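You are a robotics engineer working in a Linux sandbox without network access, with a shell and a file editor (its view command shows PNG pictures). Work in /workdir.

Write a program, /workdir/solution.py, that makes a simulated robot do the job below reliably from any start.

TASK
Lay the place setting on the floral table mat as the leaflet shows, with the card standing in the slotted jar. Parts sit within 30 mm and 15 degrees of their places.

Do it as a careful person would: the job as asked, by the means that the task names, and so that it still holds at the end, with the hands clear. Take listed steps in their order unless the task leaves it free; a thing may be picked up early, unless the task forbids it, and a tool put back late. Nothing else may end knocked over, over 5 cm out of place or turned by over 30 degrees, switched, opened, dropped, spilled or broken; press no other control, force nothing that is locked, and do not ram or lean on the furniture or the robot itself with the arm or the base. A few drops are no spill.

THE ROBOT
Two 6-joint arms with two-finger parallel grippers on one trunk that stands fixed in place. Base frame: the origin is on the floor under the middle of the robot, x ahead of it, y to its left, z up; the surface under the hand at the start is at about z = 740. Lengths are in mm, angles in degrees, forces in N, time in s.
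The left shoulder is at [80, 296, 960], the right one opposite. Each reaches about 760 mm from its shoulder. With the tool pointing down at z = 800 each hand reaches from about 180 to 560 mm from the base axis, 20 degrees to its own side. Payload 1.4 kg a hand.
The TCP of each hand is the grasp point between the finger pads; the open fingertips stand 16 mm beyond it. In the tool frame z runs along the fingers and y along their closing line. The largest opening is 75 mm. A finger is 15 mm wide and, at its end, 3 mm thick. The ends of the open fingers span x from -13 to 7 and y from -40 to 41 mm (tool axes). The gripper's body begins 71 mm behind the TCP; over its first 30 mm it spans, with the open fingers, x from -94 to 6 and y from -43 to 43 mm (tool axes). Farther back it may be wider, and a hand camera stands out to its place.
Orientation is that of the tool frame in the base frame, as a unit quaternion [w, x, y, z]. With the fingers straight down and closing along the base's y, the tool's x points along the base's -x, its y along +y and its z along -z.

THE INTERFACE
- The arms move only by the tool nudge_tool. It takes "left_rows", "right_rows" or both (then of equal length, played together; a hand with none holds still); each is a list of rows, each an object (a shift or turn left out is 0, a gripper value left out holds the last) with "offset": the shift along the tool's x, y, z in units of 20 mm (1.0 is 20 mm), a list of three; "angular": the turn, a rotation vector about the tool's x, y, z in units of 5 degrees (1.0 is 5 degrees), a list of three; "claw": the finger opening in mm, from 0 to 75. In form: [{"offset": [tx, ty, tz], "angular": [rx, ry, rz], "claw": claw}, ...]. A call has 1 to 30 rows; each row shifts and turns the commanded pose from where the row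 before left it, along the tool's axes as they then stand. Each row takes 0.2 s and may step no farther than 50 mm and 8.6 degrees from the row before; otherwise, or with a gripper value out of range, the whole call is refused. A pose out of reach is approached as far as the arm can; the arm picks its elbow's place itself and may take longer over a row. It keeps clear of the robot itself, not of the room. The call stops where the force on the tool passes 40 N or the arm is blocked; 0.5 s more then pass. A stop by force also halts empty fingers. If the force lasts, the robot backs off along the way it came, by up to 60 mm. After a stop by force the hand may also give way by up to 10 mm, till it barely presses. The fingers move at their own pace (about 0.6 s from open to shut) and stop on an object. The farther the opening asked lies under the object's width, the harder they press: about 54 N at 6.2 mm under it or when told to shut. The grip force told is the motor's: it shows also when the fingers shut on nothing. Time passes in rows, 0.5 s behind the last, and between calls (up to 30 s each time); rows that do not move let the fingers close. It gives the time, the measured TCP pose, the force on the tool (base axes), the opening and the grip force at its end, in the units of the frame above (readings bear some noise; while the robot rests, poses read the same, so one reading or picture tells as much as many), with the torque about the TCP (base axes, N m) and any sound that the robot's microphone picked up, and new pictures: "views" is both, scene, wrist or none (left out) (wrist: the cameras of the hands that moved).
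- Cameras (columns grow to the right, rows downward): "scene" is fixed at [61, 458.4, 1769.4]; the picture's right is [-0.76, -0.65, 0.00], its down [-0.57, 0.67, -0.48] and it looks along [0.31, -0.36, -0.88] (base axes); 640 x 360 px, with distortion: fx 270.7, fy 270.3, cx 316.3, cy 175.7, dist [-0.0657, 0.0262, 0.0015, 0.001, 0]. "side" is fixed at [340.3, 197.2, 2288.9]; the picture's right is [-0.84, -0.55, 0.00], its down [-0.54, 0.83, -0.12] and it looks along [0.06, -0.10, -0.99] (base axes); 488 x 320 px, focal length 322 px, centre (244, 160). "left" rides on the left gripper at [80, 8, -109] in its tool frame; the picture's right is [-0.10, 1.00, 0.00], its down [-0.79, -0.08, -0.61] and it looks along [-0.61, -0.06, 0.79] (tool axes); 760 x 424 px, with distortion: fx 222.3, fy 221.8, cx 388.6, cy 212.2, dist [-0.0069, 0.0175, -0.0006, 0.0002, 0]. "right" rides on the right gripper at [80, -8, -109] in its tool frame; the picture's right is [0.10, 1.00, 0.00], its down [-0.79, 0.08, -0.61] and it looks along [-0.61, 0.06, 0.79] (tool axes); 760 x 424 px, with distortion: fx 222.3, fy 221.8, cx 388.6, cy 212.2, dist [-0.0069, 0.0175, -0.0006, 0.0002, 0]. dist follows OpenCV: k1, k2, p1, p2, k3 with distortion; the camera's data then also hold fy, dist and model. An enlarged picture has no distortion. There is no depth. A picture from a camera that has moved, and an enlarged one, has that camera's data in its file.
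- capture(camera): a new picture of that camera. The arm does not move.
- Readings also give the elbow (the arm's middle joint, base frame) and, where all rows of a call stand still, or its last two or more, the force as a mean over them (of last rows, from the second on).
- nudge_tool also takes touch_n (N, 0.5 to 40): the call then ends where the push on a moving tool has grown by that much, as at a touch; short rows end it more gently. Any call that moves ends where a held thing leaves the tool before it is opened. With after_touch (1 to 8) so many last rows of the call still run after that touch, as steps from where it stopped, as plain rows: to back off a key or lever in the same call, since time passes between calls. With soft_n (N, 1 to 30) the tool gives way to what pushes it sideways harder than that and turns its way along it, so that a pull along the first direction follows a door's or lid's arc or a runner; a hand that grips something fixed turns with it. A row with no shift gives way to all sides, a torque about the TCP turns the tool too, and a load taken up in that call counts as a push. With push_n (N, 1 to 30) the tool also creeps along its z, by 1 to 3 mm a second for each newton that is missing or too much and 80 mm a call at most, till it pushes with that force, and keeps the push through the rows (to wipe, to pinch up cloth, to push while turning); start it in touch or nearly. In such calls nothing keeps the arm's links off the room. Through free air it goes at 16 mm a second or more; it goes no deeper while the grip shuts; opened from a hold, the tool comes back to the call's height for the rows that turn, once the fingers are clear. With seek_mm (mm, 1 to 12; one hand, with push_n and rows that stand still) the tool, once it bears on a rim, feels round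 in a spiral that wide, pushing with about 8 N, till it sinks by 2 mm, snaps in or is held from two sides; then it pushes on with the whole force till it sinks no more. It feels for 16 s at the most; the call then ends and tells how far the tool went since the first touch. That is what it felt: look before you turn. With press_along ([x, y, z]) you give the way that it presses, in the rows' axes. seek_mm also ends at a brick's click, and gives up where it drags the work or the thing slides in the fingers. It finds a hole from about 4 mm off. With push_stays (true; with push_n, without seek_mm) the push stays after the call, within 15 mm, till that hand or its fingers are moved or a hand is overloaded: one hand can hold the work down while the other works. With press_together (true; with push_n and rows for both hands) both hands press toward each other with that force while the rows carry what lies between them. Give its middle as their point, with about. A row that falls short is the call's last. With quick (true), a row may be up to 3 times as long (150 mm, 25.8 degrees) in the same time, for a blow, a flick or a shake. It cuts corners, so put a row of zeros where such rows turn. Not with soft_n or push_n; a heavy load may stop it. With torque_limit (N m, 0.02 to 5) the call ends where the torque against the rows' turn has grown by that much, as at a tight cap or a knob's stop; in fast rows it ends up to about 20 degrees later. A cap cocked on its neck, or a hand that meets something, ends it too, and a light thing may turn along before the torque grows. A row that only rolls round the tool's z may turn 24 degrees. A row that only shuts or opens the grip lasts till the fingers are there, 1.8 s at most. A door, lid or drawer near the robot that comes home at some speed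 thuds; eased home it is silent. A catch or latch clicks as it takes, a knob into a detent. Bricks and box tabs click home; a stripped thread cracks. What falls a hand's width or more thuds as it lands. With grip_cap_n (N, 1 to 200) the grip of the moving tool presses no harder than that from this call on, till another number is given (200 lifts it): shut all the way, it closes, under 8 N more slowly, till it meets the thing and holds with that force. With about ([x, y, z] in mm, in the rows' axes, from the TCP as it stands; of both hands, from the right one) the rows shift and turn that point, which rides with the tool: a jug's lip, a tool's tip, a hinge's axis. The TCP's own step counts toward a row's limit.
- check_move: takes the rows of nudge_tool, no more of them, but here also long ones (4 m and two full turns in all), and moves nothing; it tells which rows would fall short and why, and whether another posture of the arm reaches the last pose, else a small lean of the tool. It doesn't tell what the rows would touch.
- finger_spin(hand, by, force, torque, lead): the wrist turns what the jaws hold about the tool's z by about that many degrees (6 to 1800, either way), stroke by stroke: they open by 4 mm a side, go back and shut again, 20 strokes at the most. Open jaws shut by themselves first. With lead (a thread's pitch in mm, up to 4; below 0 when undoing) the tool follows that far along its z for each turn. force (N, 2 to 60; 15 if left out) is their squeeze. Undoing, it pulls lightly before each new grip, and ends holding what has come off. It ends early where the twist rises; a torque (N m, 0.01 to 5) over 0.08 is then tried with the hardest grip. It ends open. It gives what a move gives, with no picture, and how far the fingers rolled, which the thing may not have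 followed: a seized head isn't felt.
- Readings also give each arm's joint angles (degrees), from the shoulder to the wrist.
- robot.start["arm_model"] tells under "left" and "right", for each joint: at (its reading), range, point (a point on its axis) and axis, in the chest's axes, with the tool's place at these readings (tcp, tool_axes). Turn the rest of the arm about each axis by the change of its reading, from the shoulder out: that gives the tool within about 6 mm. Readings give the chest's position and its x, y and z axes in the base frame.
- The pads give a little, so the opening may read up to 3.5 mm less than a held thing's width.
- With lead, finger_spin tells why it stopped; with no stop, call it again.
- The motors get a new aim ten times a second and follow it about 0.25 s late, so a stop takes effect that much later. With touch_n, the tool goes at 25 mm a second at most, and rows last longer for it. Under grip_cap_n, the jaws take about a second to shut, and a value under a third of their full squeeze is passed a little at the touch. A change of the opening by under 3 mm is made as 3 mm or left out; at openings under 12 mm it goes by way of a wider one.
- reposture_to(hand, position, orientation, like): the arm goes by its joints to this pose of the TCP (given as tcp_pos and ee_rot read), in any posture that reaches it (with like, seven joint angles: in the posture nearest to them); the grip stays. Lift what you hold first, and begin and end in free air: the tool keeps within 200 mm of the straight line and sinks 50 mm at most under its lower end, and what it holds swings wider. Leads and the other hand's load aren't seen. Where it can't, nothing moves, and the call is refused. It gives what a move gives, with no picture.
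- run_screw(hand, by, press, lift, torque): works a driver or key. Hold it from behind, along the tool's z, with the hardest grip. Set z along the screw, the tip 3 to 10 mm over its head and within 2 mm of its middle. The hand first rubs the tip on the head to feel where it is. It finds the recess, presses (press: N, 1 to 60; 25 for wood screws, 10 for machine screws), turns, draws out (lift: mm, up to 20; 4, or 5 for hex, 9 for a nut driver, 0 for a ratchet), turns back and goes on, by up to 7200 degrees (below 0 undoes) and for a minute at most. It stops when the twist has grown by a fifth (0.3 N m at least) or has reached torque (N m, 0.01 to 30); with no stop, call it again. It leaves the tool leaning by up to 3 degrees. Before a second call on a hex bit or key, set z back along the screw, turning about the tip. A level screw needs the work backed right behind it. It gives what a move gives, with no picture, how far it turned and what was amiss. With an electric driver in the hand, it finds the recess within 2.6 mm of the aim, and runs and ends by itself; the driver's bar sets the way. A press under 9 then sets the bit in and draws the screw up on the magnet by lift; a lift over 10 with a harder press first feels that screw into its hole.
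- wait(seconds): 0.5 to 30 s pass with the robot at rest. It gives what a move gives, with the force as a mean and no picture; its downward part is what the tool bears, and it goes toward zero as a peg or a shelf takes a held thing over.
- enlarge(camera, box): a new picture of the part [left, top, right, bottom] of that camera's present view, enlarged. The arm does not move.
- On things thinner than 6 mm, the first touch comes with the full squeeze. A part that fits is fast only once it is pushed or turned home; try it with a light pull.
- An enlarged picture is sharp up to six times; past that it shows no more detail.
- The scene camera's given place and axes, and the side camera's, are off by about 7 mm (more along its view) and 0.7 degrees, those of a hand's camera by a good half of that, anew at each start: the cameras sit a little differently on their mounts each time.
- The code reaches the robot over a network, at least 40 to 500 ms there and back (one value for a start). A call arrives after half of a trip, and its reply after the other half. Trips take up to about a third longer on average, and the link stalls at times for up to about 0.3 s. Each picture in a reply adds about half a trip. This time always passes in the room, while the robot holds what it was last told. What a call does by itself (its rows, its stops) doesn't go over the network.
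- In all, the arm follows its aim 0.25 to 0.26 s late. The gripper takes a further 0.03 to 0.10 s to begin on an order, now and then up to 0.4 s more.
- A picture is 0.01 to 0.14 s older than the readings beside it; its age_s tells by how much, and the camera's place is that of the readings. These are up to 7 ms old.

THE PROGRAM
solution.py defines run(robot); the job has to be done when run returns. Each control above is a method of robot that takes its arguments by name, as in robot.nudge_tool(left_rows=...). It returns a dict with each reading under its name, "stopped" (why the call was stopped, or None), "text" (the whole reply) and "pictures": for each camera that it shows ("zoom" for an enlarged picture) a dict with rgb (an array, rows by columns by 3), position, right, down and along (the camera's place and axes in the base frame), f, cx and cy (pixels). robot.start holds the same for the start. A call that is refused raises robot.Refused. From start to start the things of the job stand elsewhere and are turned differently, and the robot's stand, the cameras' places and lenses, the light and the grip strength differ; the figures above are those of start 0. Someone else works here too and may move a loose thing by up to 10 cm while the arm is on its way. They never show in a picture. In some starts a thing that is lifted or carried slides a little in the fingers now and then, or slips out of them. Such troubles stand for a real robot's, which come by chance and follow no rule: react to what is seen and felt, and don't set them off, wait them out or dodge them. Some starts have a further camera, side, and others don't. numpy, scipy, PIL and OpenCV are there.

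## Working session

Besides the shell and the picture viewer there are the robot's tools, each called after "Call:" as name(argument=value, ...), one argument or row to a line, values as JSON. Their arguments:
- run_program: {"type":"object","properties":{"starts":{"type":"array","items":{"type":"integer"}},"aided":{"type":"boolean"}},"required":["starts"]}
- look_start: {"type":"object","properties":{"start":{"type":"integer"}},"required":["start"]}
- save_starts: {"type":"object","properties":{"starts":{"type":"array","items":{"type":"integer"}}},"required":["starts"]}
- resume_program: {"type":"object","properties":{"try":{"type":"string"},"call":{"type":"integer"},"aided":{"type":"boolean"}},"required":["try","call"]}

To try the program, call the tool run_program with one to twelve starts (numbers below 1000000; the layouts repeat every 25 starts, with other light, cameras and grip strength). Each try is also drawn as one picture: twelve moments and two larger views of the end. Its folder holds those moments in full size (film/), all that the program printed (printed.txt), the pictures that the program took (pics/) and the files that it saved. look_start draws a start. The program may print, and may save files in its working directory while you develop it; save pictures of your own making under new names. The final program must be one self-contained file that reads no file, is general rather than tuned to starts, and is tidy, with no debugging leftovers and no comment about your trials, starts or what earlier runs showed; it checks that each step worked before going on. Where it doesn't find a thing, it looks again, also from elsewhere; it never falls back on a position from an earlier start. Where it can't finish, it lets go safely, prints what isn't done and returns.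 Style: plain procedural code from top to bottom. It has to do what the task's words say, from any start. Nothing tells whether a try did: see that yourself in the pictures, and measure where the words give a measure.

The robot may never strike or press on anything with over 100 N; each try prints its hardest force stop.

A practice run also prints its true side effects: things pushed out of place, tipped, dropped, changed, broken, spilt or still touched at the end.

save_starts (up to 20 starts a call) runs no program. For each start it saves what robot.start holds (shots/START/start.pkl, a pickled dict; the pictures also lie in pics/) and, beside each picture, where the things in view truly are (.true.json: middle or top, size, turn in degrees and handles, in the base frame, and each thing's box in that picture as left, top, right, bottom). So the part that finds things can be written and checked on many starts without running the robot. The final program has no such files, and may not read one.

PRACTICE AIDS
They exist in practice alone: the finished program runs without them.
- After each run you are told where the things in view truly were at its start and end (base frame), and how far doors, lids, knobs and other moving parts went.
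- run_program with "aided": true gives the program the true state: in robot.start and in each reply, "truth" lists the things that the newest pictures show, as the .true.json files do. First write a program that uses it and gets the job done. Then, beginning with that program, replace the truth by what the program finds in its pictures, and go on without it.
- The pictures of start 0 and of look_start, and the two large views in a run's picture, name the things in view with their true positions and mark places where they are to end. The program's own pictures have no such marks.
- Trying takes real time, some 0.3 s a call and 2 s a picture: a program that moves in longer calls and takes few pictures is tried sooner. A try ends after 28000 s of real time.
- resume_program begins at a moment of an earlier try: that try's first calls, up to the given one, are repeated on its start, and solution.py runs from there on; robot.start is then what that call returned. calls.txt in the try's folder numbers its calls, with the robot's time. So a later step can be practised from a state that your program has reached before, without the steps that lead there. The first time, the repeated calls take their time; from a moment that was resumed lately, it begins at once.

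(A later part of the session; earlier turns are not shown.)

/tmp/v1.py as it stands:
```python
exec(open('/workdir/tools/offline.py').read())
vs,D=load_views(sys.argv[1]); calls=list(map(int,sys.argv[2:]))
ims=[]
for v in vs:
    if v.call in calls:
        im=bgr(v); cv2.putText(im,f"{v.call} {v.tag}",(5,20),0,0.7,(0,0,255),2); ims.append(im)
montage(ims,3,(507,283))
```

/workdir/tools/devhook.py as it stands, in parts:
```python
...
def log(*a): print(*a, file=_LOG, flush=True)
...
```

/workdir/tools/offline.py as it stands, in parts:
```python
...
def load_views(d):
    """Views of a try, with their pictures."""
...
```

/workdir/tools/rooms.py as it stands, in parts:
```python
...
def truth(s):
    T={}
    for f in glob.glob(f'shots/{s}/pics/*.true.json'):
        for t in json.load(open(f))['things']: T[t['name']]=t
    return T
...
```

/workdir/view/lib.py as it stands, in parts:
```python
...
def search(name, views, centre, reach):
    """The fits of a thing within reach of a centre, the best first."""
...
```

Call:
run_program(
  starts=[51,67,70,72,73,6,24],
  aided=true,
)

```text
start 51: the program ran to its end; ended at 870 s after 323 calls; force stops 0; side effects: none; picture: runs/030_start51/film.png
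truly, at the start (base frame, mm): blue-rimmed plate middle [329.0, 330.0, 780.0], turned -61.0 degrees; small lattice plate middle [289.0, -454.0, 780.0], turned -111.0 degrees; blue floral bowl middle [541.0, -349.0, 774.0], turned -22.0 degrees; bamboo fork middle [784.0, 195.0, 746.0], turned -57.0 degrees; bamboo spoon middle [568.0, 407.0, 764.0], turned -8.0 degrees; green glass middle [708.0, -473.0, 790.0], turned -43.0 degrees; slotted jar middle [581.0, 233.0, 761.0], turned -110.0 degrees; green-edged card middle [687.0, 182.0, 774.0], turned -111.0 degrees; floral table mat middle [416.0, -50.0, 742.0], turned -90.0 degrees; plate riser middle [289.0, -454.0, 755.0], turned -111.0 degrees; cutlery rest middle [600.0, 418.0, 749.0], turned -88.0 degrees
truly, at the end (base frame, mm): blue-rimmed plate middle [393.0, -49.0, 755.0], turned -81.0 degrees; small lattice plate middle [389.0, -48.0, 759.0], turned -109.0 degrees; blue floral bowl middle [401.0, -49.0, 786.0], turned 16.0 degrees; bamboo fork middle [366.0, 132.0, 751.0], turned -90.0 degrees; bamboo spoon middle [364.0, -228.0, 751.0], turned -89.0 degrees; green glass middle [533.0, -221.0, 795.0], turned 7.0 degrees; slotted jar middle [531.0, 120.0, 766.0], turned -86.0 degrees; green-edged card middle [530.0, 124.0, 802.0], turned -86.0 degrees; card block middle [691.0, 174.0, 750.0], turned -111.0 degrees; plate riser middle [289.0, -454.0, 755.0], turned -111.0 degrees; cutlery rest middle [600.0, 418.0, 749.0], turned -88.0 degrees; place setting leaflet middle [758.0, -143.0, 873.0], turned -89.0 degrees; floral table mat middle [416.0, -50.0, 742.0], turned -90.0 degrees; plate riser middle [329.0, 330.0, 755.0], turned -61.0 degrees
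The place setting is laid.

start 67: the program ran to its end; ended at 2222 s after 777 calls; force stops 0; side effects: none; picture: runs/030_start67/film.png
truly, at the start (base frame, mm): blue-rimmed plate middle [277.0, 394.0, 780.0], turned -77.0 degrees; small lattice plate middle [254.0, -368.0, 780.0], turned -97.0 degrees; blue floral bowl middle [494.0, -313.0, 774.0], turned 89.0 degrees; bamboo fork middle [512.0, 453.0, 764.0], turned 179.0 degrees; bamboo spoon middle [566.0, 453.0, 764.0], turned 179.0 degrees; green glass middle [493.0, -451.0, 790.0], turned -36.0 degrees; slotted jar middle [540.0, 316.0, 761.0], turned -176.0 degrees; green-edged card middle [710.0, 232.0, 774.0], turned -103.0 degrees; plate riser middle [277.0, 394.0, 755.0], turned -77.0 degrees; plate riser middle [254.0, -368.0, 755.0], turned -97.0 degrees; cutlery rest middle [539.0, 450.0, 749.0], turned -91.0 degrees; floral table mat middle [366.0, 0.0, 742.0], turned -90.0 degrees
truly, at the end (base frame, mm): blue-rimmed plate middle [351.0, 3.0, 755.0], turned -97.0 degrees; small lattice plate middle [356.0, 3.0, 759.0], turned -75.0 degrees; blue floral bowl middle [350.0, -5.0, 786.0], turned 140.0 degrees; bamboo fork middle [319.0, 180.0, 751.0], turned -90.0 degrees; bamboo spoon middle [318.0, -177.0, 751.0], turned -90.0 degrees; green glass middle [488.0, -166.0, 795.0], turned 4.0 degrees; slotted jar middle [474.0, 217.0, 766.0], turned 130.0 degrees; green-edged card middle [475.0, 216.0, 802.0], turned -51.0 degrees; card block middle [727.0, 249.0, 750.0], turned -99.0 degrees; plate riser middle [254.0, -368.0, 755.0], turned -97.0 degrees; cutlery rest middle [539.0, 450.0, 749.0], turned -91.0 degrees; floral table mat middle [366.0,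 0.0, 742.0], turned -90.0 degrees; plate riser middle [277.0, 394.0, 755.0], turned -77.0 degrees; place setting leaflet middle [721.0, -68.0, 873.0], turned -92.0 degrees
the jar is not to be found
the card is not to be found
the jar is not to be found
the card is not to be found
Not done: jar, card

start 70: the program ran to its end; ended at 1205 s after 360 calls; force stops 0; side effects: none; picture: runs/030_start70/film.png
truly, at the start (base frame, mm): blue-rimmed plate middle [277.0, 475.0, 780.0], turned -64.0 degrees; small lattice plate middle [244.0, -301.0, 780.0], turned -83.0 degrees; blue floral bowl middle [626.0, -252.0, 774.0], turned -177.0 degrees; bamboo fork middle [452.0, 215.0, 751.0], turned 117.0 degrees; bamboo spoon middle [586.0, 592.0, 751.0], turned -5.0 degrees; green glass middle [512.0, -455.0, 790.0], turned -31.0 degrees; slotted jar middle [517.0, 359.0, 761.0], turned -64.0 degrees; green-edged card middle [641.0, 363.0, 774.0], turned -107.0 degrees; plate riser middle [244.0, -301.0, 755.0], turned -83.0 degrees; floral table mat middle [366.0, 50.0, 742.0], turned -90.0 degrees; cutlery rest middle [539.0, 537.0, 749.0], turned -77.0 degrees; card block middle [641.0, 363.0, 750.0], turned -107.0 degrees
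truly, at the end (base frame, mm): blue-rimmed plate middle [340.0, 48.0, 755.0], turned -53.0 degrees; small lattice plate middle [341.0, 52.0, 759.0], turned -60.0 degrees; blue floral bowl middle [348.0, 52.0, 786.0], turned -116.0 degrees; bamboo fork middle [313.0, 231.0, 751.0], turned -90.0 degrees; bamboo spoon middle [313.0, -132.0, 751.0], turned -90.0 degrees; green glass middle [484.0, -119.0, 795.0], turned 18.0 degrees; slotted jar middle [485.0, 219.0, 766.0], turned -88.0 degrees; green-edged card middle [486.0, 216.0, 802.0], turned -87.0 degrees; card block middle [628.0, 363.0, 750.0], turned -115.0 degrees; cutlery rest middle [539.0, 537.0, 749.0], turned -77.0 degrees; plate riser middle [244.0, -301.0, 755.0], turned -83.0 degrees; place setting leaflet middle [709.0, 65.0, 873.0], turned -91.0 degrees; plate riser middle [277.0, 475.0, 755.0], turned -64.0 degrees; floral table mat middle [366.0, 50.0, 742.0], turned -90.0 degrees
The place setting is laid.

start 72: the program ran to its end; ended at 1433 s after 433 calls; force stops 0; side effects: none; picture: runs/030_start72/film.png
truly, at the start (base frame, mm): blue-rimmed plate middle [301.0, 375.0, 780.0], turned -97.0 degrees; small lattice plate middle [291.0, -425.0, 780.0], turned -98.0 degrees; blue floral bowl middle [576.0, -366.0, 774.0], turned -178.0 degrees; bamboo fork middle [782.0, 326.0, 746.0], turned -61.0 degrees; bamboo spoon middle [569.0, 373.0, 764.0], turned 176.0 degrees; green glass middle [636.0, -517.0, 790.0], turned 128.0 degrees; slotted jar middle [578.0, 230.0, 761.0], turned -74.0 degrees; green-edged card middle [675.0, 308.0, 774.0], turned -122.0 degrees; plate riser middle [301.0, 375.0, 755.0], turned -97.0 degrees; floral table mat middle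 [416.0, -50.0, 742.0], turned -90.0 degrees; cutlery rest middle [542.0, 371.0, 749.0], turned -94.0 degrees; card block middle [675.0, 308.0, 750.0], turned -122.0 degrees; plate riser middle [291.0, -425.0, 755.0], turned -98.0 degrees
truly, at the end (base frame, mm): blue-rimmed plate middle [400.0, -56.0, 755.0], turned -117.0 degrees; small lattice plate middle [400.0, -58.0, 759.0], turned -98.0 degrees; blue floral bowl middle [400.0, -53.0, 786.0], turned -125.0 degrees; bamboo fork middle [373.0, 127.0, 751.0], turned -90.0 degrees; bamboo spoon middle [366.0, -229.0, 751.0], turned -90.0 degrees; green glass middle [540.0, -216.0, 795.0], turned -172.0 degrees; slotted jar middle [538.0, 116.0, 766.0], turned -85.0 degrees; green-edged card middle [537.0, 111.0, 802.0], turned -85.0 degrees; card block middle [709.0, 309.0, 750.0], turned -114.0 degrees; plate riser middle [291.0, -425.0, 755.0], turned -98.0 degrees; cutlery rest middle [543.0, 371.0, 749.0], turned -94.0 degrees; place setting leaflet middle [751.0, -34.0, 873.0], turned -93.0 degrees
The place setting is laid.

start 73: the program ran to its end; ended at 815 s after 271 calls; force stops 0; side effects: none; picture: runs/030_start73/film.png
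truly, at the start (base frame, mm): blue-rimmed plate middle [302.0, 308.0, 780.0], turned -91.0 degrees; small lattice plate middle [318.0, -443.0, 780.0], turned -80.0 degrees; blue floral bowl middle [593.0, -451.0, 774.0], turned -95.0 degrees; bamboo fork middle [706.0, 396.0, 750.0], turned 97.0 degrees; bamboo spoon middle [458.0, 85.0, 751.0], turned -116.0 degrees; green glass middle [729.0, -523.0, 790.0], turned 128.0 degrees; slotted jar middle [500.0, 271.0, 761.0], turned -100.0 degrees; green-edged card middle [725.0, 185.0, 774.0], turned -99.0 degrees; floral table mat middle [416.0, -100.0, 742.0], turned -90.0 degrees; plate riser middle [318.0, -443.0, 755.0], turned -80.0 degrees; place setting leaflet middle [722.0, -101.0, 873.0], turned -87.0 degrees
truly, at the end (base frame, mm): blue-rimmed plate middle [398.0, -89.0, 755.0], turned -92.0 degrees; small lattice plate middle [396.0, -93.0, 759.0], turned -20.0 degrees; blue floral bowl middle [399.0, -106.0, 786.0], turned -34.0 degrees; bamboo fork middle [366.0, 82.0, 751.0], turned -90.0 degrees; bamboo spoon middle [361.0, -280.0, 751.0], turned -89.0 degrees; green glass middle [537.0, -271.0, 795.0], turned -171.0 degrees; slotted jar middle [537.0, 67.0, 766.0], turned -86.0 degrees; green-edged card middle [536.0, 61.0, 802.0], turned -86.0 degrees; card block middle [725.0, 178.0, 750.0], turned -97.0 degrees; cutlery rest middle [633.0, 358.0, 749.0], turned -82.0 degrees; plate riser middle [318.0, -443.0, 755.0], turned -80.0 degrees; place setting leaflet middle [722.0, -101.0, 873.0], turned -87.0 degrees; floral table mat middle [416.0, -100.0, 742.0], turned -90.0 degrees; plate riser middle [302.0, 308.0, 755.0], turned -91.0 degrees
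The place setting is laid.

start 6: the program ran to its end; ended at 2737 s after 767 calls; force stops 0; side effects: none; picture: runs/030_start6/film.png
truly, at the start (base frame, mm): blue-rimmed plate middle [298.0, 384.0, 780.0], turned -118.0 degrees; small lattice plate middle [298.0, -300.0, 780.0], turned -85.0 degrees; blue floral bowl middle [497.0, -302.0, 774.0], turned 177.0 degrees; bamboo fork middle [589.0, 510.0, 764.0], turned -164.0 degrees; bamboo spoon middle [660.0, 565.0, 754.0], turned -173.0 degrees; green glass middle [349.0, -480.0, 790.0], turned 44.0 degrees; slotted jar middle [535.0, 337.0, 761.0], turned -109.0 degrees; green-edged card middle [658.0, 340.0, 774.0], turned -85.0 degrees; plate riser middle [298.0, -300.0, 755.0], turned -85.0 degrees; floral table mat middle [366.0, 50.0, 742.0], turned -90.0 degrees; card block middle [658.0, 340.0, 750.0], turned -85.0 degrees; cutlery rest middle [616.0, 515.0, 749.0], turned -74.0 degrees
truly, at the end (base frame, mm): blue-rimmed plate middle [343.0, 57.0, 755.0], turned -109.0 degrees; small lattice plate middle [341.0, 56.0, 759.0], turned -67.0 degrees; blue floral bowl middle [346.0, 53.0, 786.0], turned -111.0 degrees; bamboo fork middle [316.0, 229.0, 751.0], turned -89.0 degrees; bamboo spoon middle [625.0, 559.0, 747.0], turned -155.0 degrees; green glass middle [485.0, -121.0, 795.0], turned 83.0 degrees; slotted jar middle [486.0, 222.0, 766.0], turned -89.0 degrees; green-edged card middle [485.0, 230.0, 802.0], turned -89.0 degrees; card block middle [664.0, 352.0, 750.0], turned -86.0 degrees; cutlery rest middle [586.0, 491.0, 749.0], turned -61.0 degrees; plate riser middle [298.0, -300.0, 755.0], turned -85.0 degrees; place setting leaflet middle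 [682.0, 52.0, 873.0], turned -91.0 degrees; plate riser middle [298.0, 384.0, 755.0], turned -118.0 degrees
the spoon is not to be found
the spoon does not come to lie in its place
the spoon does not come to lie in its place
Not done: spoon

start 24: the program ran to its end; ended at 927 s after 285 calls; force stops 1, the hardest at 40 N; side effects: none; picture: runs/030_start24/film.png
truly, at the start (base frame, mm): blue-rimmed plate middle [301.0, 342.0, 780.0], turned -92.0 degrees; small lattice plate middle [325.0, -451.0, 780.0], turned -78.0 degrees; blue floral bowl middle [553.0, -415.0, 774.0], turned 101.0 degrees; bamboo fork middle [512.0, 119.0, 751.0], turned -93.0 degrees; bamboo spoon middle [715.0, 383.0, 749.0], turned -85.0 degrees; green glass middle [621.0, -581.0, 790.0], turned 61.0 degrees; slotted jar middle [486.0, 225.0, 761.0], turned -86.0 degrees; green-edged card middle [695.0, 220.0, 774.0], turned -69.0 degrees; floral table mat middle [416.0, -50.0, 742.0], turned -90.0 degrees; plate riser middle [325.0, -451.0, 755.0], turned -78.0 degrees
truly, at the end (base frame, mm): blue-rimmed plate middle [397.0, -50.0, 755.0], turned -113.0 degrees; small lattice plate middle [395.0, -49.0, 759.0], turned -21.0 degrees; blue floral bowl middle [398.0, -53.0, 786.0], turned 154.0 degrees; bamboo fork middle [365.0, 131.0, 751.0], turned -90.0 degrees; bamboo spoon middle [370.0, -233.0, 751.0], turned -91.0 degrees; green glass middle [538.0, -220.0, 795.0], turned 131.0 degrees; slotted jar middle [533.0, 119.0, 766.0], turned -89.0 degrees; green-edged card middle [532.0, 118.0, 802.0], turned -89.0 degrees; card block middle [678.0, 229.0, 750.0], turned -58.0 degrees; place setting leaflet middle [782.0, -62.0, 873.0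], turned -90.0 degrees; plate riser middle [325.0, -451.0, 755.0], turned -78.0 degrees; cutlery rest middle [595.0, 409.0, 749.0], turned -105.0 degrees; floral table mat middle [416.0, -50.0, 742.0], turned -90.0 degrees; plate riser middle [301.0, 342.0, 755.0], turned -92.0 degrees
The place setting is laid.
```

```bash
cd /workdir; grep -v '^#' runs/030_start67/log.txt | sed -n '/lay.*glass DONE/,$p' | cut -c1-150 | head -48
```

```text
lay @190 glass DONE off [ 2.  3.  0. 40.] (26s)
search @195 jar v2 0.85 seen1.0 [538 314 740 -86] err[-3 -2  0] yaw-0 next[] (1s)
plan_move @195 jar         l c   6 last q[  3  67  50  64 -10 -60]->[-17  56  69  50   2  14] mis0 lean0 at[ 0.  0. 25.] out0 (2s)
glance @199 jar 0.76 seen1.0 moved[-0.  1.] [538 315 740 -86] err[-4 -1  0] yaw-0 (0s)
take @202 jar True width 45.4 (0s)
search @211 jar v2 0.55 seen1.0 [491 170 745   3] err[-2  2  0] yaw3 next[0.43] (1s)
glance @212 mat none (0s)
lay @212 jar DONE off [4. 1. 0. 3.] (8s)
search @216 card v2 0.69 seen1.0 [712 235 747 -13] err[0 4 0] yaw-0 next[] (2s)
plan_move @216 card        l c 134 last q[-1 74 49  8 37 48]->[-3 49 83 43 59 79] mis52 lean21 at[  0. -16.  46.] out0 (9s)
make_room @216 card False (0s)
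glance @221 card none (0s)
take @224 card True width 0.4 (0s)
glance @228 jar 0.71 seen0.9 moved[2. 4.] [493 175 745   5] err[0 6 0] yaw5 (0s)
slot_card @240 True (1s)
search @246 card v2 0.69 seen1.0 [492 169 775   5] err[0 1 0] yaw-0 tilt3 next[0.28] (2s)
search @250 block v2 0.51 seen1.0 [655 228 740  42] err[-1  1  0] yaw-1 next[0.35, 0.25] (2s)
glance @253 block none (0s)
push_block @258 left goal [724. 248.  -9.] dir [ 0.8 -0.  -0.6] (0s)
search @262 block v2 0.46 seen1.0 [728 250 740  -9] err[0 2 0] yaw0 next[0.26, 0.18] (1s)
glance @263 mat none (0s)
lay @263 card DONE off [ 5. -1. -0.  5.] (23s)
search @269 mat v3 0.89 seen0.9 [367  -2 745   0] err[ 0 -2  0] yaw0 next[0.34, 0.2] (1s)
search @273 card v2 0.42 seen1.0 [489 220 747  83] err[ 13   5 -28] yaw44 next[0.33] (1s)
search @275 card v3 0.34 seen1.0 [490 221 747 -96] err[ 14   5 -28] yaw45 next[0.24] (2s)
search @277 card v4 0.31 seen1.0 [493 224 747 -93] err[ 16   8 -28] yaw48 next[0.17] (2s)
search @281 jar v2 0.40 seen1.0 [519 159 745  -2] err[ 43 -57   0] yaw-42 next[0.33, 0.14] (1s)
search @283 jar v3 0.32 seen1.0 [519 160 745  -1] err[ 43 -57   0] yaw-41 next[0.31, 0.27] (2s)
search @285 jar v4 0.32 seen1.0 [474 216 745  38] err[-2 -1  0] yaw-2 next[0.28, 0.22] (2s)
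search @289 small plate v2 0.46 seen0.9 [358   0 749  20] err[ 1 -3  0] next[] (1s)
out_of_place @289 ['jar', 'card'] (20s)
search @293 jar v2 0.57 seen0.8 [465 132 745  66] err[-10 -85   0] yaw26 next[0.42, 0.35] (1s)
search @297 jar v2 0.38 seen1.0 [517 115 745  -3] err[  42 -102    0] yaw-43 next[0.28, 0.21] (1s)
search @299 jar v3 0.26 seen1.0 [517 115 745  -2] err[  42 -102    0] yaw-42 next[0.23, 0.22] (1s)
search @307 jar v3 0.43 seen1.0 [404 217 745 -90] err[-72   0   0] yaw50 next[0.41, 0.4] (2s)
search @311 jar v2 0.29 seen1.0 [390 204 745 -89] err[-85 -13   0] yaw51 next[0.28, 0.25] (1s)
search @315 jar v2 0.34 seen1.0 [467  86 745  25] err[  -8 -131    0] yaw-15 next[0.3, 0.28] (2s)
search @317 jar v3 0.30 seen1.0 [421 139 745  45] err[-54 -78   0] yaw5 next[0.29, 0.19] (2s)
search @321 jar v2 0.37 seen1.0 [517 -15 745   0] err[  42 -232    0] yaw-40 next[] (1s)
search @323 jar v3 0.25 seen1.0 [496 -63 745 -18] err[  21 -279    0] yaw-58 next[0.23] (2s)
search @341 jar v8 0.47 seen1.0 [526  75 745   0] err[  51 -142    0] yaw-40 next[0.47, 0.42] (2s)
search @345 jar v2 0.39 seen1.0 [497  77 745  30] err[  22 -140    0] yaw-9 next[0.38, 0.3] (1s)
search @347 jar v3 0.32 seen1.0 [474 107 745  57] err[  -1 -110    0] yaw17 next[0.29, 0.23] (2s)
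search @349 jar v4 0.28 seen1.0 [474 107 745  56] err[  -1 -110    0] yaw16 next[0.26, 0.26] (3s)
search @353 jar v2 0.37 seen1.0 [ 341 -211  745  -91] err[-134 -428    0] yaw49 next[0.24, 0.23] (1s)
search @355 jar v3 0.25 seen1.0 [ 271 -232  740  -91] err[-204 -449   -4] yaw49 next[0.2, 0.17] (3s)
search @360 jar v2 0.36 seen1.0 [381 151 745  56] err[-94 -65   0] yaw16 next[0.33, 0.31] (1s)
search @362 jar v3 0.36 seen1.0 [354 155 745 -63] err[-121  -61    0] yaw77 next[0.33, 0.26] (2s)
```

```bash
cd /workdir && grep -v '^#' runs/030_start6/log.txt | sed -n '/lay.*bowl DONE/,$p' | cut -c1-150 | head -60
```

```text
lay @97 bowl DONE off [-2.  3.  0. -0.] (12s)
search @103 spoon v2 0.74 seen1.0 [662 568 746 -83] err[ 1  0 -2] yaw-0 tilt4 next[0.4, 0.31] (6s)
plan_move @103 spoon       l c 140 via [447. 403. -90.] q[ 29  80  36  22  -7 -46]->[ 12  35 129 -14 -36 -77] mis30 lean0 at[-45.  -6.  20.] out0 (55s
search @107 card v2 0.73 seen1.0 [663 347 747   5] err[4 4 0] yaw-0 next[0.24] (2s)
plan_move @107 spoon       l c 128 via [447. 403. -90.] q[ 25  82  35  18 -29 -57]->[ 10  39 128 -19 -47 -77] mis15 lean0 at[-65.  -5.  18.] out0 (66s
make_room @107 spoon False (70s)
glance @110 spoon 0.54 seen0.8 moved[12. 11.] [674 580 746 -85] err[14 12 -2] yaw-2 tilt4 (0s)
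come_to @110 FAILED (1s)
search @114 spoon v2 0.75 seen1.0 [662 571 746 -83] err[ 1  3 -2] yaw0 tilt4 next[0.36, 0.19] (6s)
plan_move @114 spoon       l c 140 via [447. 403. -90.] q[ 29  80  35  22  -8 -46]->[ 12  35 129 -14 -36 -77] mis30 lean0 at[-45.  -6.  20.] out0 (15s
search @118 card v2 0.72 seen1.0 [660 345 747   5] err[1 1 0] yaw-0 next[0.26, 0.18] (2s)
plan_move @118 spoon       l c 125 via [447. 403. -90.] q[ 25  76  47  10 -21 -43]->[  6  40 122  -4 -50 -81] mis30 lean0 at[-42.  -4.  18.] out0 (70s
make_room @118 spoon False (74s)
glance @121 spoon 0.56 seen0.8 moved[12.  6.] [674 577 746 -85] err[13  9 -2] yaw-2 tilt4 (0s)
take @127 spoon False width 30.0 (0s)
search @132 spoon v2 0.73 seen1.0 [623 561 756 -64] err[-1  0 12] yaw1 tilt2 next[0.43, 0.21] (6s)
search @136 spoon v2 0.58 seen1.0 [621 565 756 -64] err[-2  4 13] yaw1 tilt2 next[0.39] (5s)
plan_move @136 spoon       l c  74 via [497. 503. -60.] q[ 25  75  36  47 -17 -89]->[ 26  43 103  13 -12 -94] mis0 lean0 at[-7. -6. 20.] out0 (14s)
glance @141 spoon 0.69 seen1.0 moved[-2. -6.] [620 559 756 -61] err[-4 -2 13] yaw4 tilt2 (0s)
take @147 spoon False width 30.0 (0s)
search @151 spoon v2 0.52 seen1.0 [626 561 756 -59] err[-5  1 13] yaw7 tilt30 next[0.35, 0.23] (6s)
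search @158 spoon v3 0.50 seen1.0 [625 561 756 -64] err[-5  0 13] yaw1 tilt30 next[0.44, 0.37] (8s)
search @162 spoon v2 0.46 seen1.0 [627 563 756 -63] err[-3  3 13] yaw3 tilt30 next[0.33, 0.2] (6s)
search @166 spoon v2 0.40 seen1.0 [577 488 752 -64] err[-53 -72  10] yaw2 tilt30 next[0.29, 0.23] (6s)
search @170 spoon v2 0.54 seen0.9 [623 569 756 -64] err[-7  8 14] yaw1 tilt30 next[0.39, 0.31] (6s)
search @172 spoon v3 0.43 seen1.0 [619 574 757 -63] err[-11  13  15] yaw3 tilt30 next[0.34, 0.25] (7s)
search @174 spoon v4 0.39 seen0.9 [619 572 757 -64] err[-11  12  15] yaw2 tilt30 next[0.32, 0.24] (8s)
search @191 spoon v8 0.43 seen1.0 [576 490 752 -62] err[-54 -70   9] yaw4 tilt30 next[0.41, 0.35] (7s)
search @196 spoon v2 0.41 seen1.0 [575 488 752 -60] err[-56 -72  10] yaw5 tilt30 next[0.23, 0.22] (4s)
search @200 spoon v2 0.48 seen1.0 [627 565 756 -63] err[-3  5 13] yaw3 tilt30 next[0.44, 0.28] (5s)
search @204 spoon v2 0.46 seen1.0 [620 575 757 -63] err[-10  15  15] yaw3 tilt30 next[0.39, 0.32] (7s)
search @206 spoon v3 0.40 seen1.0 [620 574 757 -63] err[-10  13  15] yaw3 tilt30 next[0.33] (8s)
search @208 spoon v4 0.44 seen1.0 [622 571 756 -65] err[-8 10 14] yaw1 tilt30 next[0.34, 0.23] (13s)
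search @229 spoon v8 0.41 seen1.0 [628 563 756 -58] err[-2  2 13] yaw8 tilt30 next[0.37, 0.28] (11s)
search @234 spoon v2 0.57 seen1.0 [623 563 756 -59] err[-7  3 13] yaw7 tilt30 next[0.46, 0.34] (6s)
search @238 spoon v2 0.51 seen1.0 [575 483 753 -63] err[-55 -78  10] yaw3 tilt30 next[0.32, 0.24] (5s)
search @263 fork v2 0.69 seen1.0 [625 562 756 -61] err[53 76 -2] yaw1 next[0.61, 0.2] (8s)
search @267 fork v2 0.52 seen1.0 [627 566 756 -64] err[55 81 -1] yaw-2 next[0.28, 0.27] (8s)
plan_move @267 fork        l c 108 via [497. 503. -60.] q[27 71 46 37 21 80]->[ 33  45 102  13  33  93] mis15 lean0 at[-19.  -6.  20.] out0 (85s)
search @271 card v2 0.76 seen1.0 [663 345 747   5] err[4 1 0] yaw0 next[0.27, 0.26] (2s)
plan_move @271 fork        l c  95 via [497. 503. -60.] q[ 27  69  50  30 -29 -70]->[ 26  45 102  14 -33 -94] mis15 lean0 at[-73.  -6.  20.] out0 (64s
make_room @271 fork False (68s)
glance @277 fork 0.62 seen0.8 moved[-6.  2.] [621 568 756 -61] err[49 83 -1] yaw1 (0s)
take @283 fork False width 30.0 (0s)
search @287 fork v2 0.48 seen1.0 [625 564 756 -64] err[56 85 -2] yaw-5 next[0.23, 0.22] (5s)
search @294 fork v3 0.57 seen1.0 [568 480 753 -59] err[-1  1 -5] yaw-0 next[0.53, 0.28] (7s)
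search @298 fork v2 0.44 seen1.0 [569 480 753 -60] err[ 0  1 -5] yaw-1 next[0.33, 0.29] (6s)
plan_move @298 fork        l c  27 last q[17 68 47 56  6 76]->[-18  31 121  34  -8 -18] mis0 lean0 at[-10.  -2.  18.] out0 (6s)
glance @304 fork 0.70 seen1.0 moved[ 3. -3.] [572 478 753 -60] err[ 3 -2 -5] yaw-1 (0s)
take @308 fork True width 11.9 (0s)
search @317 fork v2 0.61 seen1.0 [318 233 745   2] err[0 1 0] yaw1 next[0.45, 0.45] (5s)
glance @318 mat 0.59 seen0.4 moved[-1.  2.] [366  55 745   0] err[-1  2  0] yaw-0 (0s)
lay @318 fork DONE off [-2. -0.  0.  2.] (217s)
search @323 glass v2 0.74 seen1.0 [ 351 -476  740    0] err[0 1 0] next[] (1s)
plan_move @323 glass       r c   3 last q[-38  27 111  44   2  81]->[18 50 70 62  1 96] mis0 lean0 at[ 0.  0. 78.] out0 (18s)
glance @329 glass 0.70 seen1.0 moved[ 0. -3.] [ 352 -479  740    0] err[ 0 -3  0] (0s)
take @332 glass True width 57.4 (0s)
search @342 glass v2 0.59 seen1.0 [ 487 -118  745   40] err[0 0 0] next[] (1s)
glance @343 mat 0.58 seen0.4 moved[0. 1.] [368  55 745   0] err[0 1 0] yaw0 (0s)
lay @343 glass DONE off [-1. -1.  0. 40.] (24s)
```

```bash
cd /workdir && sed -n '/^#262/,/^#273/p' runs/030_start67/log.txt | cut -c1-190; echo; sed -n '/^#118 /,/^#129/p' runs/030_start6/log.txt | cut -c1-200; python3 /tmp/v1.py runs/030_start6 101 103 110 114 121 130 132 141 149
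```

```text
#262 enlarge {'camera': 'left', 'box': [129, 0, 418, 161]}
search @262 block v2 0.46 seen1.0 [728 250 740  -9] err[0 2 0] yaw0 next[0.26, 0.18] (1s)
#263 enlarge {'camera': 'left', 'box': [0, 154, 485, 424]}
glance @263 mat none (0s)
lay @263 card DONE off [ 5. -1. -0.  5.] (23s)
#264 t742 l n20 [221.1  25.3 918.1] miss [-0.5 -1.6 -2.8] q [-79.  12. 118.  55. -34.  96.] F [0.6, -0.2, -0.6] op 68.5 0.1   
#265 capture {'camera': 'left'}
#266 t745 l n9 [388.4 -57.6 921.2] miss [-2.7  2.4 -2.8] q [-57.  31.  90.  41. -23. 104.] F [0.3, 1.0, -0.4] op 68.5 0.0   
#267 capture {'camera': 'left'}
#268 t749 l n16 [410.2 192.6 893.4] miss [-1.4  2.1 -3.4] q [-20.  36.  77.  74.   2.  55.] F [-1.0, -0.3, 0.2] op 68.5 0.0   
#269 capture {'camera': 'left'}
search @269 mat v3 0.89 seen0.9 [367  -2 745   0] err[ 0 -2  0] yaw0 next[0.34, 0.2] (1s)
#270 t754 l n11 [346.5 157.8 871.5] miss [ 0.4  1.  -0.4] q [-45.  29. 105.  60. -30.  66.] F [0.7, -0.5, 0.1] op 68.5 0.0   
#271 enlarge {'camera': 'left', 'box': [365, 0, 706, 190]}
#272 t757 l n9 [432.1  20.2 910.9] miss [-0.2 -0.2 -2.1] q [-55.  46.  83.  42. -59.  74.] F [-0.1, 1.1, 0.5] op 68.5 0.1   
#273 enlarge {'camera': 'left', 'box': [149, 33, 407, 176]}

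#118 enlarge {'camera': 'left', 'box': [313, 4, 612, 170]}
search @118 card v2 0.72 seen1.0 [660 345 747   5] err[1 1 0] yaw-0 next[0.26, 0.18] (2s)
plan_move @118 spoon       l c 125 via [447. 403. -90.] q[ 25  76  47  10 -21 -43]->[  6  40 122  -4 -50 -81] mis30 lean0 at[-42.  -4.  18.] out0 (70s)
make_room @118 spoon False (74s)
#119 t480 l n13 [618.4 601.5 795.9] miss [-1.   1.6  1.9] q [ 28.  65.  59.  14.  -8. -47.] F [0.2, 0.2, -0.6] op 30.4 0.0   
#120 t481 l n2 [619.4 600.6 794.9] miss [-0.   0.6  0.9] q [ 28.  65.  59.  13.  -8. -46.] F [-1.2, -0.2, 0.4] op 30.4 0.1   
#121 enlarge {'camera': 'left', 'box': [0, 0, 467, 260]}
glance @121 spoon 0.56 seen0.8 moved[12.  6.] [674 577 746 -85] err[13  9 -2] yaw-2 tilt4 (0s)
#122 t483 l n2 [631.7 605.3 792.6] miss [-1.8 -0.9 -1.4] q [ 28.  69.  51.  18.  -9. -46.] F [-3.4, -1.9, -1.3] op 30.4 0.0   
#123 t485 l n6 [648.8 621.4 752.8] miss [-4.7 -3.  -9.6] q [ 29.  88.  20.  31.  -8. -46.] F [3.0, 2.3, -1.8] op 30.4 0.1   
#124 t487 l n4 [663.6 630.1 777.4] miss [10.1  5.8 19.9] q [ 29.  86.  23.  25.  -8. -46.] F [-0.4, -0.7, 2.6] op 20.1 0.0   
#125 t488 l n1 [660.5 628.3 768. ] miss [ 7.1  4.  10.6] q [ 29.  88.  19.  28.  -8. -46.] F [1.5, 0.7, 1.8] op 0.0 40.6 {'grip_cap_n': 200}  
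#126 t489 l n1 [662.3 629.  773.6] miss [ 8.9  4.7 16.1] q [ 29.  89.  17.  29.  -8. -46.] F [-0.5, -0.3, 1.1] op 30.0 0.1   
#127 t492 l n7 [645.2 617.9 812.5] miss [11.8 11.7 18.5] q [ 28.  69.  49.  14.  -9. -46.] F [4.0, 1.6, 0.3] op 30.0 0.1   
take @127 spoon False width 30.0 (0s)
#128 t495 l n11 [629.2 540.7 916.1] miss [-1.7  2.6 -0.9] q [  22.   51.   57.   38.  -14. -103.] F [1.7, 1.2, -0.1] op 30.0 0.1   
#129 enlarge {'camera': 'left', 'box': [320, 0, 676, 198]}
```

View /workdir/view/a.png

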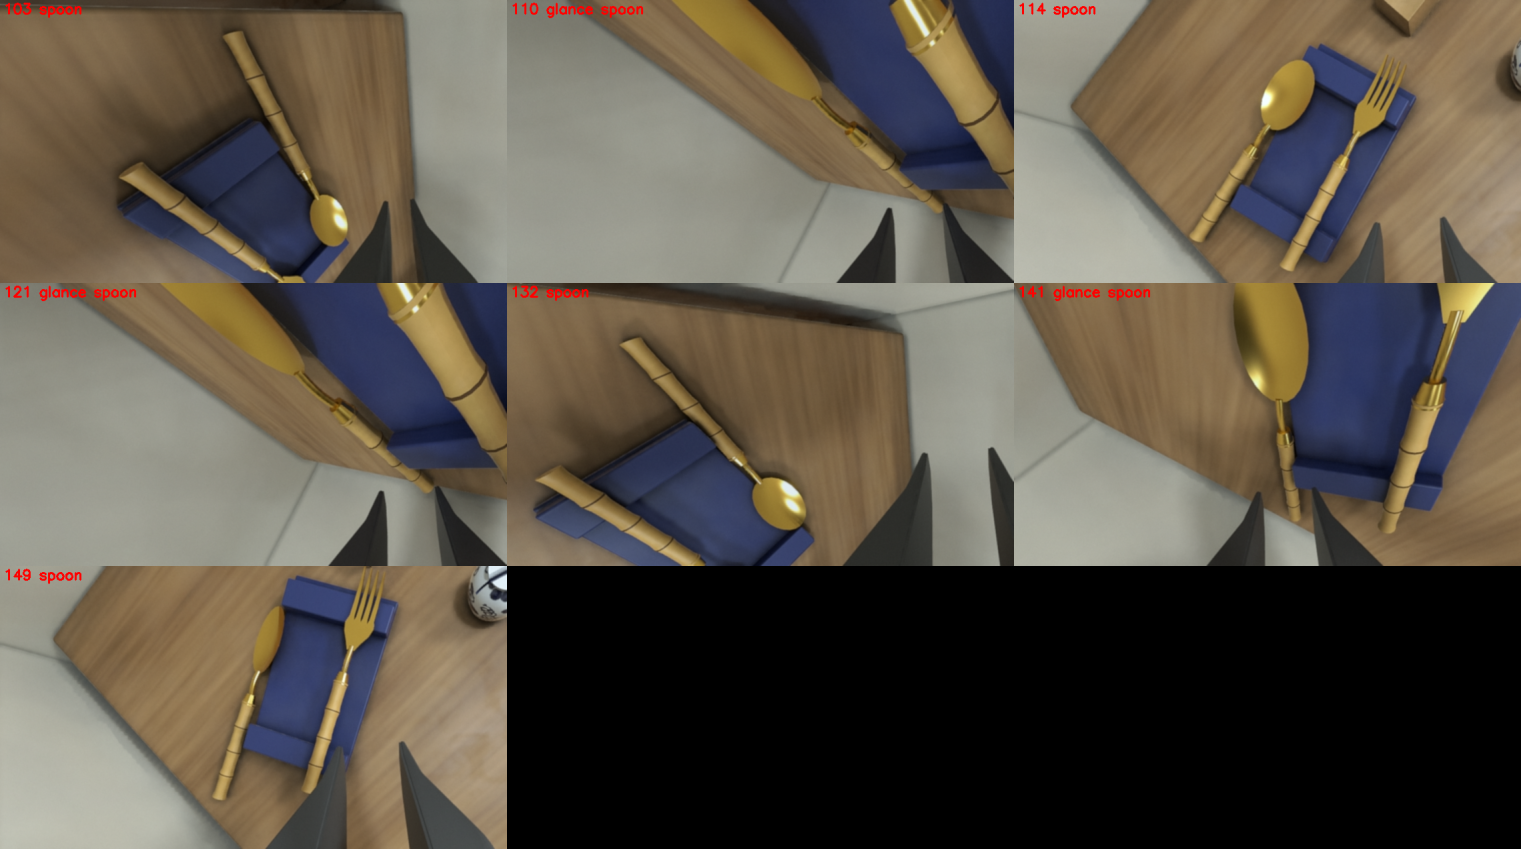

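```bash
cd /workdir && python3 - <<'EOF'
exec(open('/workdir/tools/offline.py').read())
vs,D=load_views('runs/030_start67')
for v in vs:
    if 240<v.call<275: print(v.call,v.tag,[(n,v.truth[n]['centre'],v.truth[n]['yaw']) for n in('jar','card')])
EOF
sed -n '/^#246/,/^#261/p' runs/030_start67/log.txt | cut -c1-160;  python3 /tmp/v1.py runs/030_start67 246 248 250 253 260 262 263 265 267
```

```text
244 card [('jar', [492.0, 168.0, 766.0], 95.0), ('card', [491.0, 168.0, 802.0], -85.0)]
246 card [('jar', [492.0, 168.0, 766.0], 95.0), ('card', [491.0, 168.0, 802.0], -85.0)]
248 block [('jar', [492.0, 168.0, 766.0], 95.0), ('card', [491.0, 168.0, 802.0], -85.0)]
250 block [('jar', [492.0, 168.0, 766.0], 95.0), ('card', [491.0, 168.0, 802.0], -85.0)]
260 block [('jar', [474.0, 217.0, 766.0], 130.0), ('card', [475.0, 216.0, 802.0], -51.0)]
262 block [('jar', [474.0, 217.0, 766.0], 130.0), ('card', [475.0, 216.0, 802.0], -51.0)]
263 glance mat [('jar', [474.0, 217.0, 766.0], 130.0), ('card', [475.0, 216.0, 802.0], -51.0)]
265 sweep [('jar', [474.0, 217.0, 766.0], 130.0), ('card', [475.0, 216.0, 802.0], -51.0)]
267 sweep [('jar', [474.0, 217.0, 766.0], 130.0), ('card', [475.0, 216.0, 802.0], -51.0)]
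269 sweep [('jar', [474.0, 217.0, 766.0], 130.0), ('card', [475.0, 216.0, 802.0], -51.0)]
271 card [('jar', [474.0, 217.0, 766.0], 130.0), ('card', [475.0, 216.0, 802.0], -51.0)]
273 card [('jar', [474.0, 217.0, 766.0], 130.0), ('card', [475.0, 216.0, 802.0], -51.0)]
#246 enlarge {'camera': 'left', 'box': [0, 120, 289, 282]}
search @246 card v2 0.69 seen1.0 [492 169 775   5] err[0 1 0] yaw-0 tilt3 next[0.28] (2s)
#247 t689 l n7 [688.5 228.9 891.5] miss [-0.2  1.2 -1.5] q [-7. 51. 73.  9. 11. 99.] F [-0.9, 0.5, 1.0] op 54.5 0.1   
#248 enlarge {'camera': 'left', 'box': [10, 103, 323, 278]}
#249 t693 l n10 [586.4 189.2 889.6] miss [ 1.3 -0.7 -0.6] q [-25.  51.  69.  37. -36.  79.] F [0.4, 0.7, 0.1] op 54.5 0.1   
#250 enlarge {'camera': 'left', 'box': [221, 65, 477, 207]}
search @250 block v2 0.51 seen1.0 [655 228 740  42] err[-1  1  0] yaw-1 next[0.35, 0.25] (2s)
#251 t700 l n24 [597.5 171.2 788.6] miss [ 2.1 -1.4 -0.1] q [-22.  64.  59.  35. -44. -53.] F [-0.7, 0.1, 0.4] op 68.5 0.1   
#252 t701 l n2 [595.5 173.  786.5] miss [ 0.   0.3 -2.1] q [-22.  64.  60.  35. -44. -53.] F [-2.7, 1.5, -0.1] op 68.5 0.1   
#253 t702 l n2 [594.6 172.8 788.8] miss [-0.8  0.1  0.2] q [-22.  63.  62.  33. -44. -53.] F [-2.5, 0.9, -0.3] op 68.5 0.1   
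glance @253 block none (0s)
#254 t704 l n6 [620.1 196.7 762.2] miss [-0.7  0.8  2.5] q [-19.  70.  53.  32. -43. -49.] F [-0.5, -0.5, 0.7] op 68.5 0.1   
#255 t711 l n30 [647.7 228.4 761.7] miss [-41.9 -25.2   2. ] q [-12.  65.  68.   7. -26. -23.] F [4.8, -1.3, -1.0] op 68.5 0.0   
#256 t718 l n30 [678.6 249.3 766.1] miss [-11.   -4.3   6.5] q [-5. 67. 63.  4. -4. -2.] F [2.4, -1.1, -0.2] op 68.5 0.1   
#257 t721 l n12 [690.6 253.9 766.5] miss [1.  0.3 6.9] q [-3. 71. 56.  8.  4.  4.] F [-1.1, -0.3, 0.7] op 68.5 0.1   
#258 t723 l n8 [641.1 260.5 789.2] miss [-2.6 -0.6  0.6] q [-3. 56. 79.  0.  4.  5.] F [4.7, -0.3, -1.2] op 68.5 0.1   
push_block @258 left goal [724. 248.  -9.] dir [ 0.8 -0.  -0.6] (0s)
#259 t728 l n16 [713.6 252.8 960.1] miss [ 1.4 -1.3 -6.7] q [  2.  56.  52.  20.  10. -80.] F [0.8, -0.1, -0.1] op 68.5 0.1   
#260 enlarge {'camera': 'left', 'box': [411, 0, 760, 195]}
#261 t734 l n27 [671.9 252.  939.3] miss [-1.2 -0.3 -3.1] q [-4. 51. 54. 38. 17. 90.] F [1.8, 0.8, 0.9] op 68.5 0.0   
```

View /workdir/view/a.png

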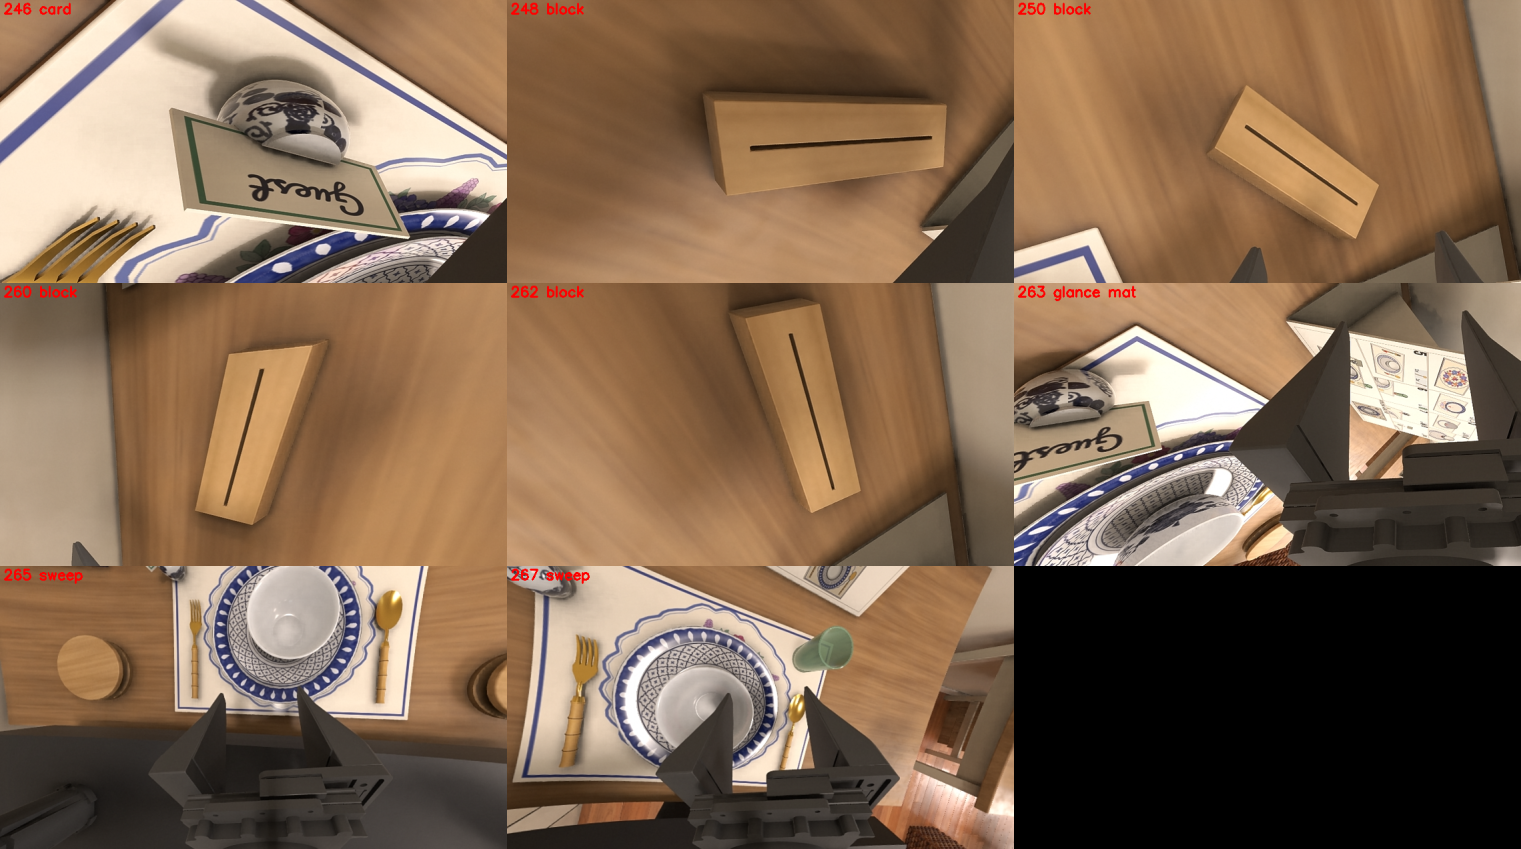

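```bash
cd /workdir && cat > tools/jumps.py <<'EOF'
"""Moves of things between views that no grasp or push of that thing explains."""
import sys, pickle, re, glob, numpy as np
for d in sys.argv[1:]:
    try: D = pickle.load(open(d + '/views.pkl', 'rb'))
    except Exception: continue
    L = open(d + '/log.txt').read()
    takes = [(int(a), b) for a, b in re.findall(r'take @(\d+) (.*?) (?:True|False)', L)]
    pushes = [int(a) for a in re.findall(r'push_block @(\d+)', L)]
    last = {}; out = []
    for v in D['views']:
        for n, t in v['truth'].items():
            if n in last and last[n][1] is not t:
                c0, t0 = last[n]; dd = np.linalg.norm(np.subtract(t['centre'], t0['centre'])); dy = abs((t['yaw'] - t0['yaw'] + 180) % 360 - 180)
                own = any(c0 - 25 <= c <= v['call'] and (m == n or n == 'block' and m == 'card') for c, m in takes) or n in ('card', 'block') and any(c0 - 8 <= c <= v['call'] + 8 for c in pushes)
                if (dd > 8 or dy > 8) and not own: out.append(f"{n}@{c0}-{v['call']} {dd:.0f}mm {dy:.0f}deg" + (" LAID" if re.search(rf'lay @(\d+) {n} DONE', L) and int(re.search(rf'lay @(\d+) {n} DONE', L)[1]) <= v['call'] else ""))
            if n not in last or last[n][1] is not t: last[n] = (v['call'], t)
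    print(d[5:], '; '.join(out))
EOF
python3 tools/jumps.py runs/01[6-9]_* runs/02[0-2]_* runs/030_* | cut -c1-260
```

```text
016_start1 
016_start22 
017_start0 
017_start10 
017_start11 
017_start12 
017_start13 
017_start2 
017_start3 
017_start4 
017_start6 
017_start7 
017_start8 
017_start9 
018_start17 
018_start23 
019_start0 
019_start17 
019_start2 
019_start5 
020_start27 
020_start28 glass@43-46 55mm 4deg
020_start29 glass@200-204 53mm 1deg
020_start39 
020_start40 
020_start41 
020_start43 
020_start44 jar@224-226 94mm 4deg
021_start22 
021_start27 
021_start41 
021_start43 
021_start44 
022_start41 
022_start51 
022_start67 jar@373-380 10mm 12deg LAID
022_start70 spoon@223-234 358mm 1deg LAID; jar@421-433 22mm 30deg
022_start71 
022_start72 card@417-423 33mm 7deg; block@417-423 33mm 7deg; fork@527-533 41mm 26deg
022_start73 
030_start24 spoon@98-100 73mm 0deg
030_start51 
030_start6 fork@121-129 33mm 12deg; rest@121-129 30mm 12deg
030_start67 jar@250-260 52mm 35deg LAID
030_start70 
030_start72 card@200-207 15mm 9deg; block@200-207 16mm 9deg; card@263-274 13mm 5deg; block@263-274 11mm 5deg
030_start73 
```

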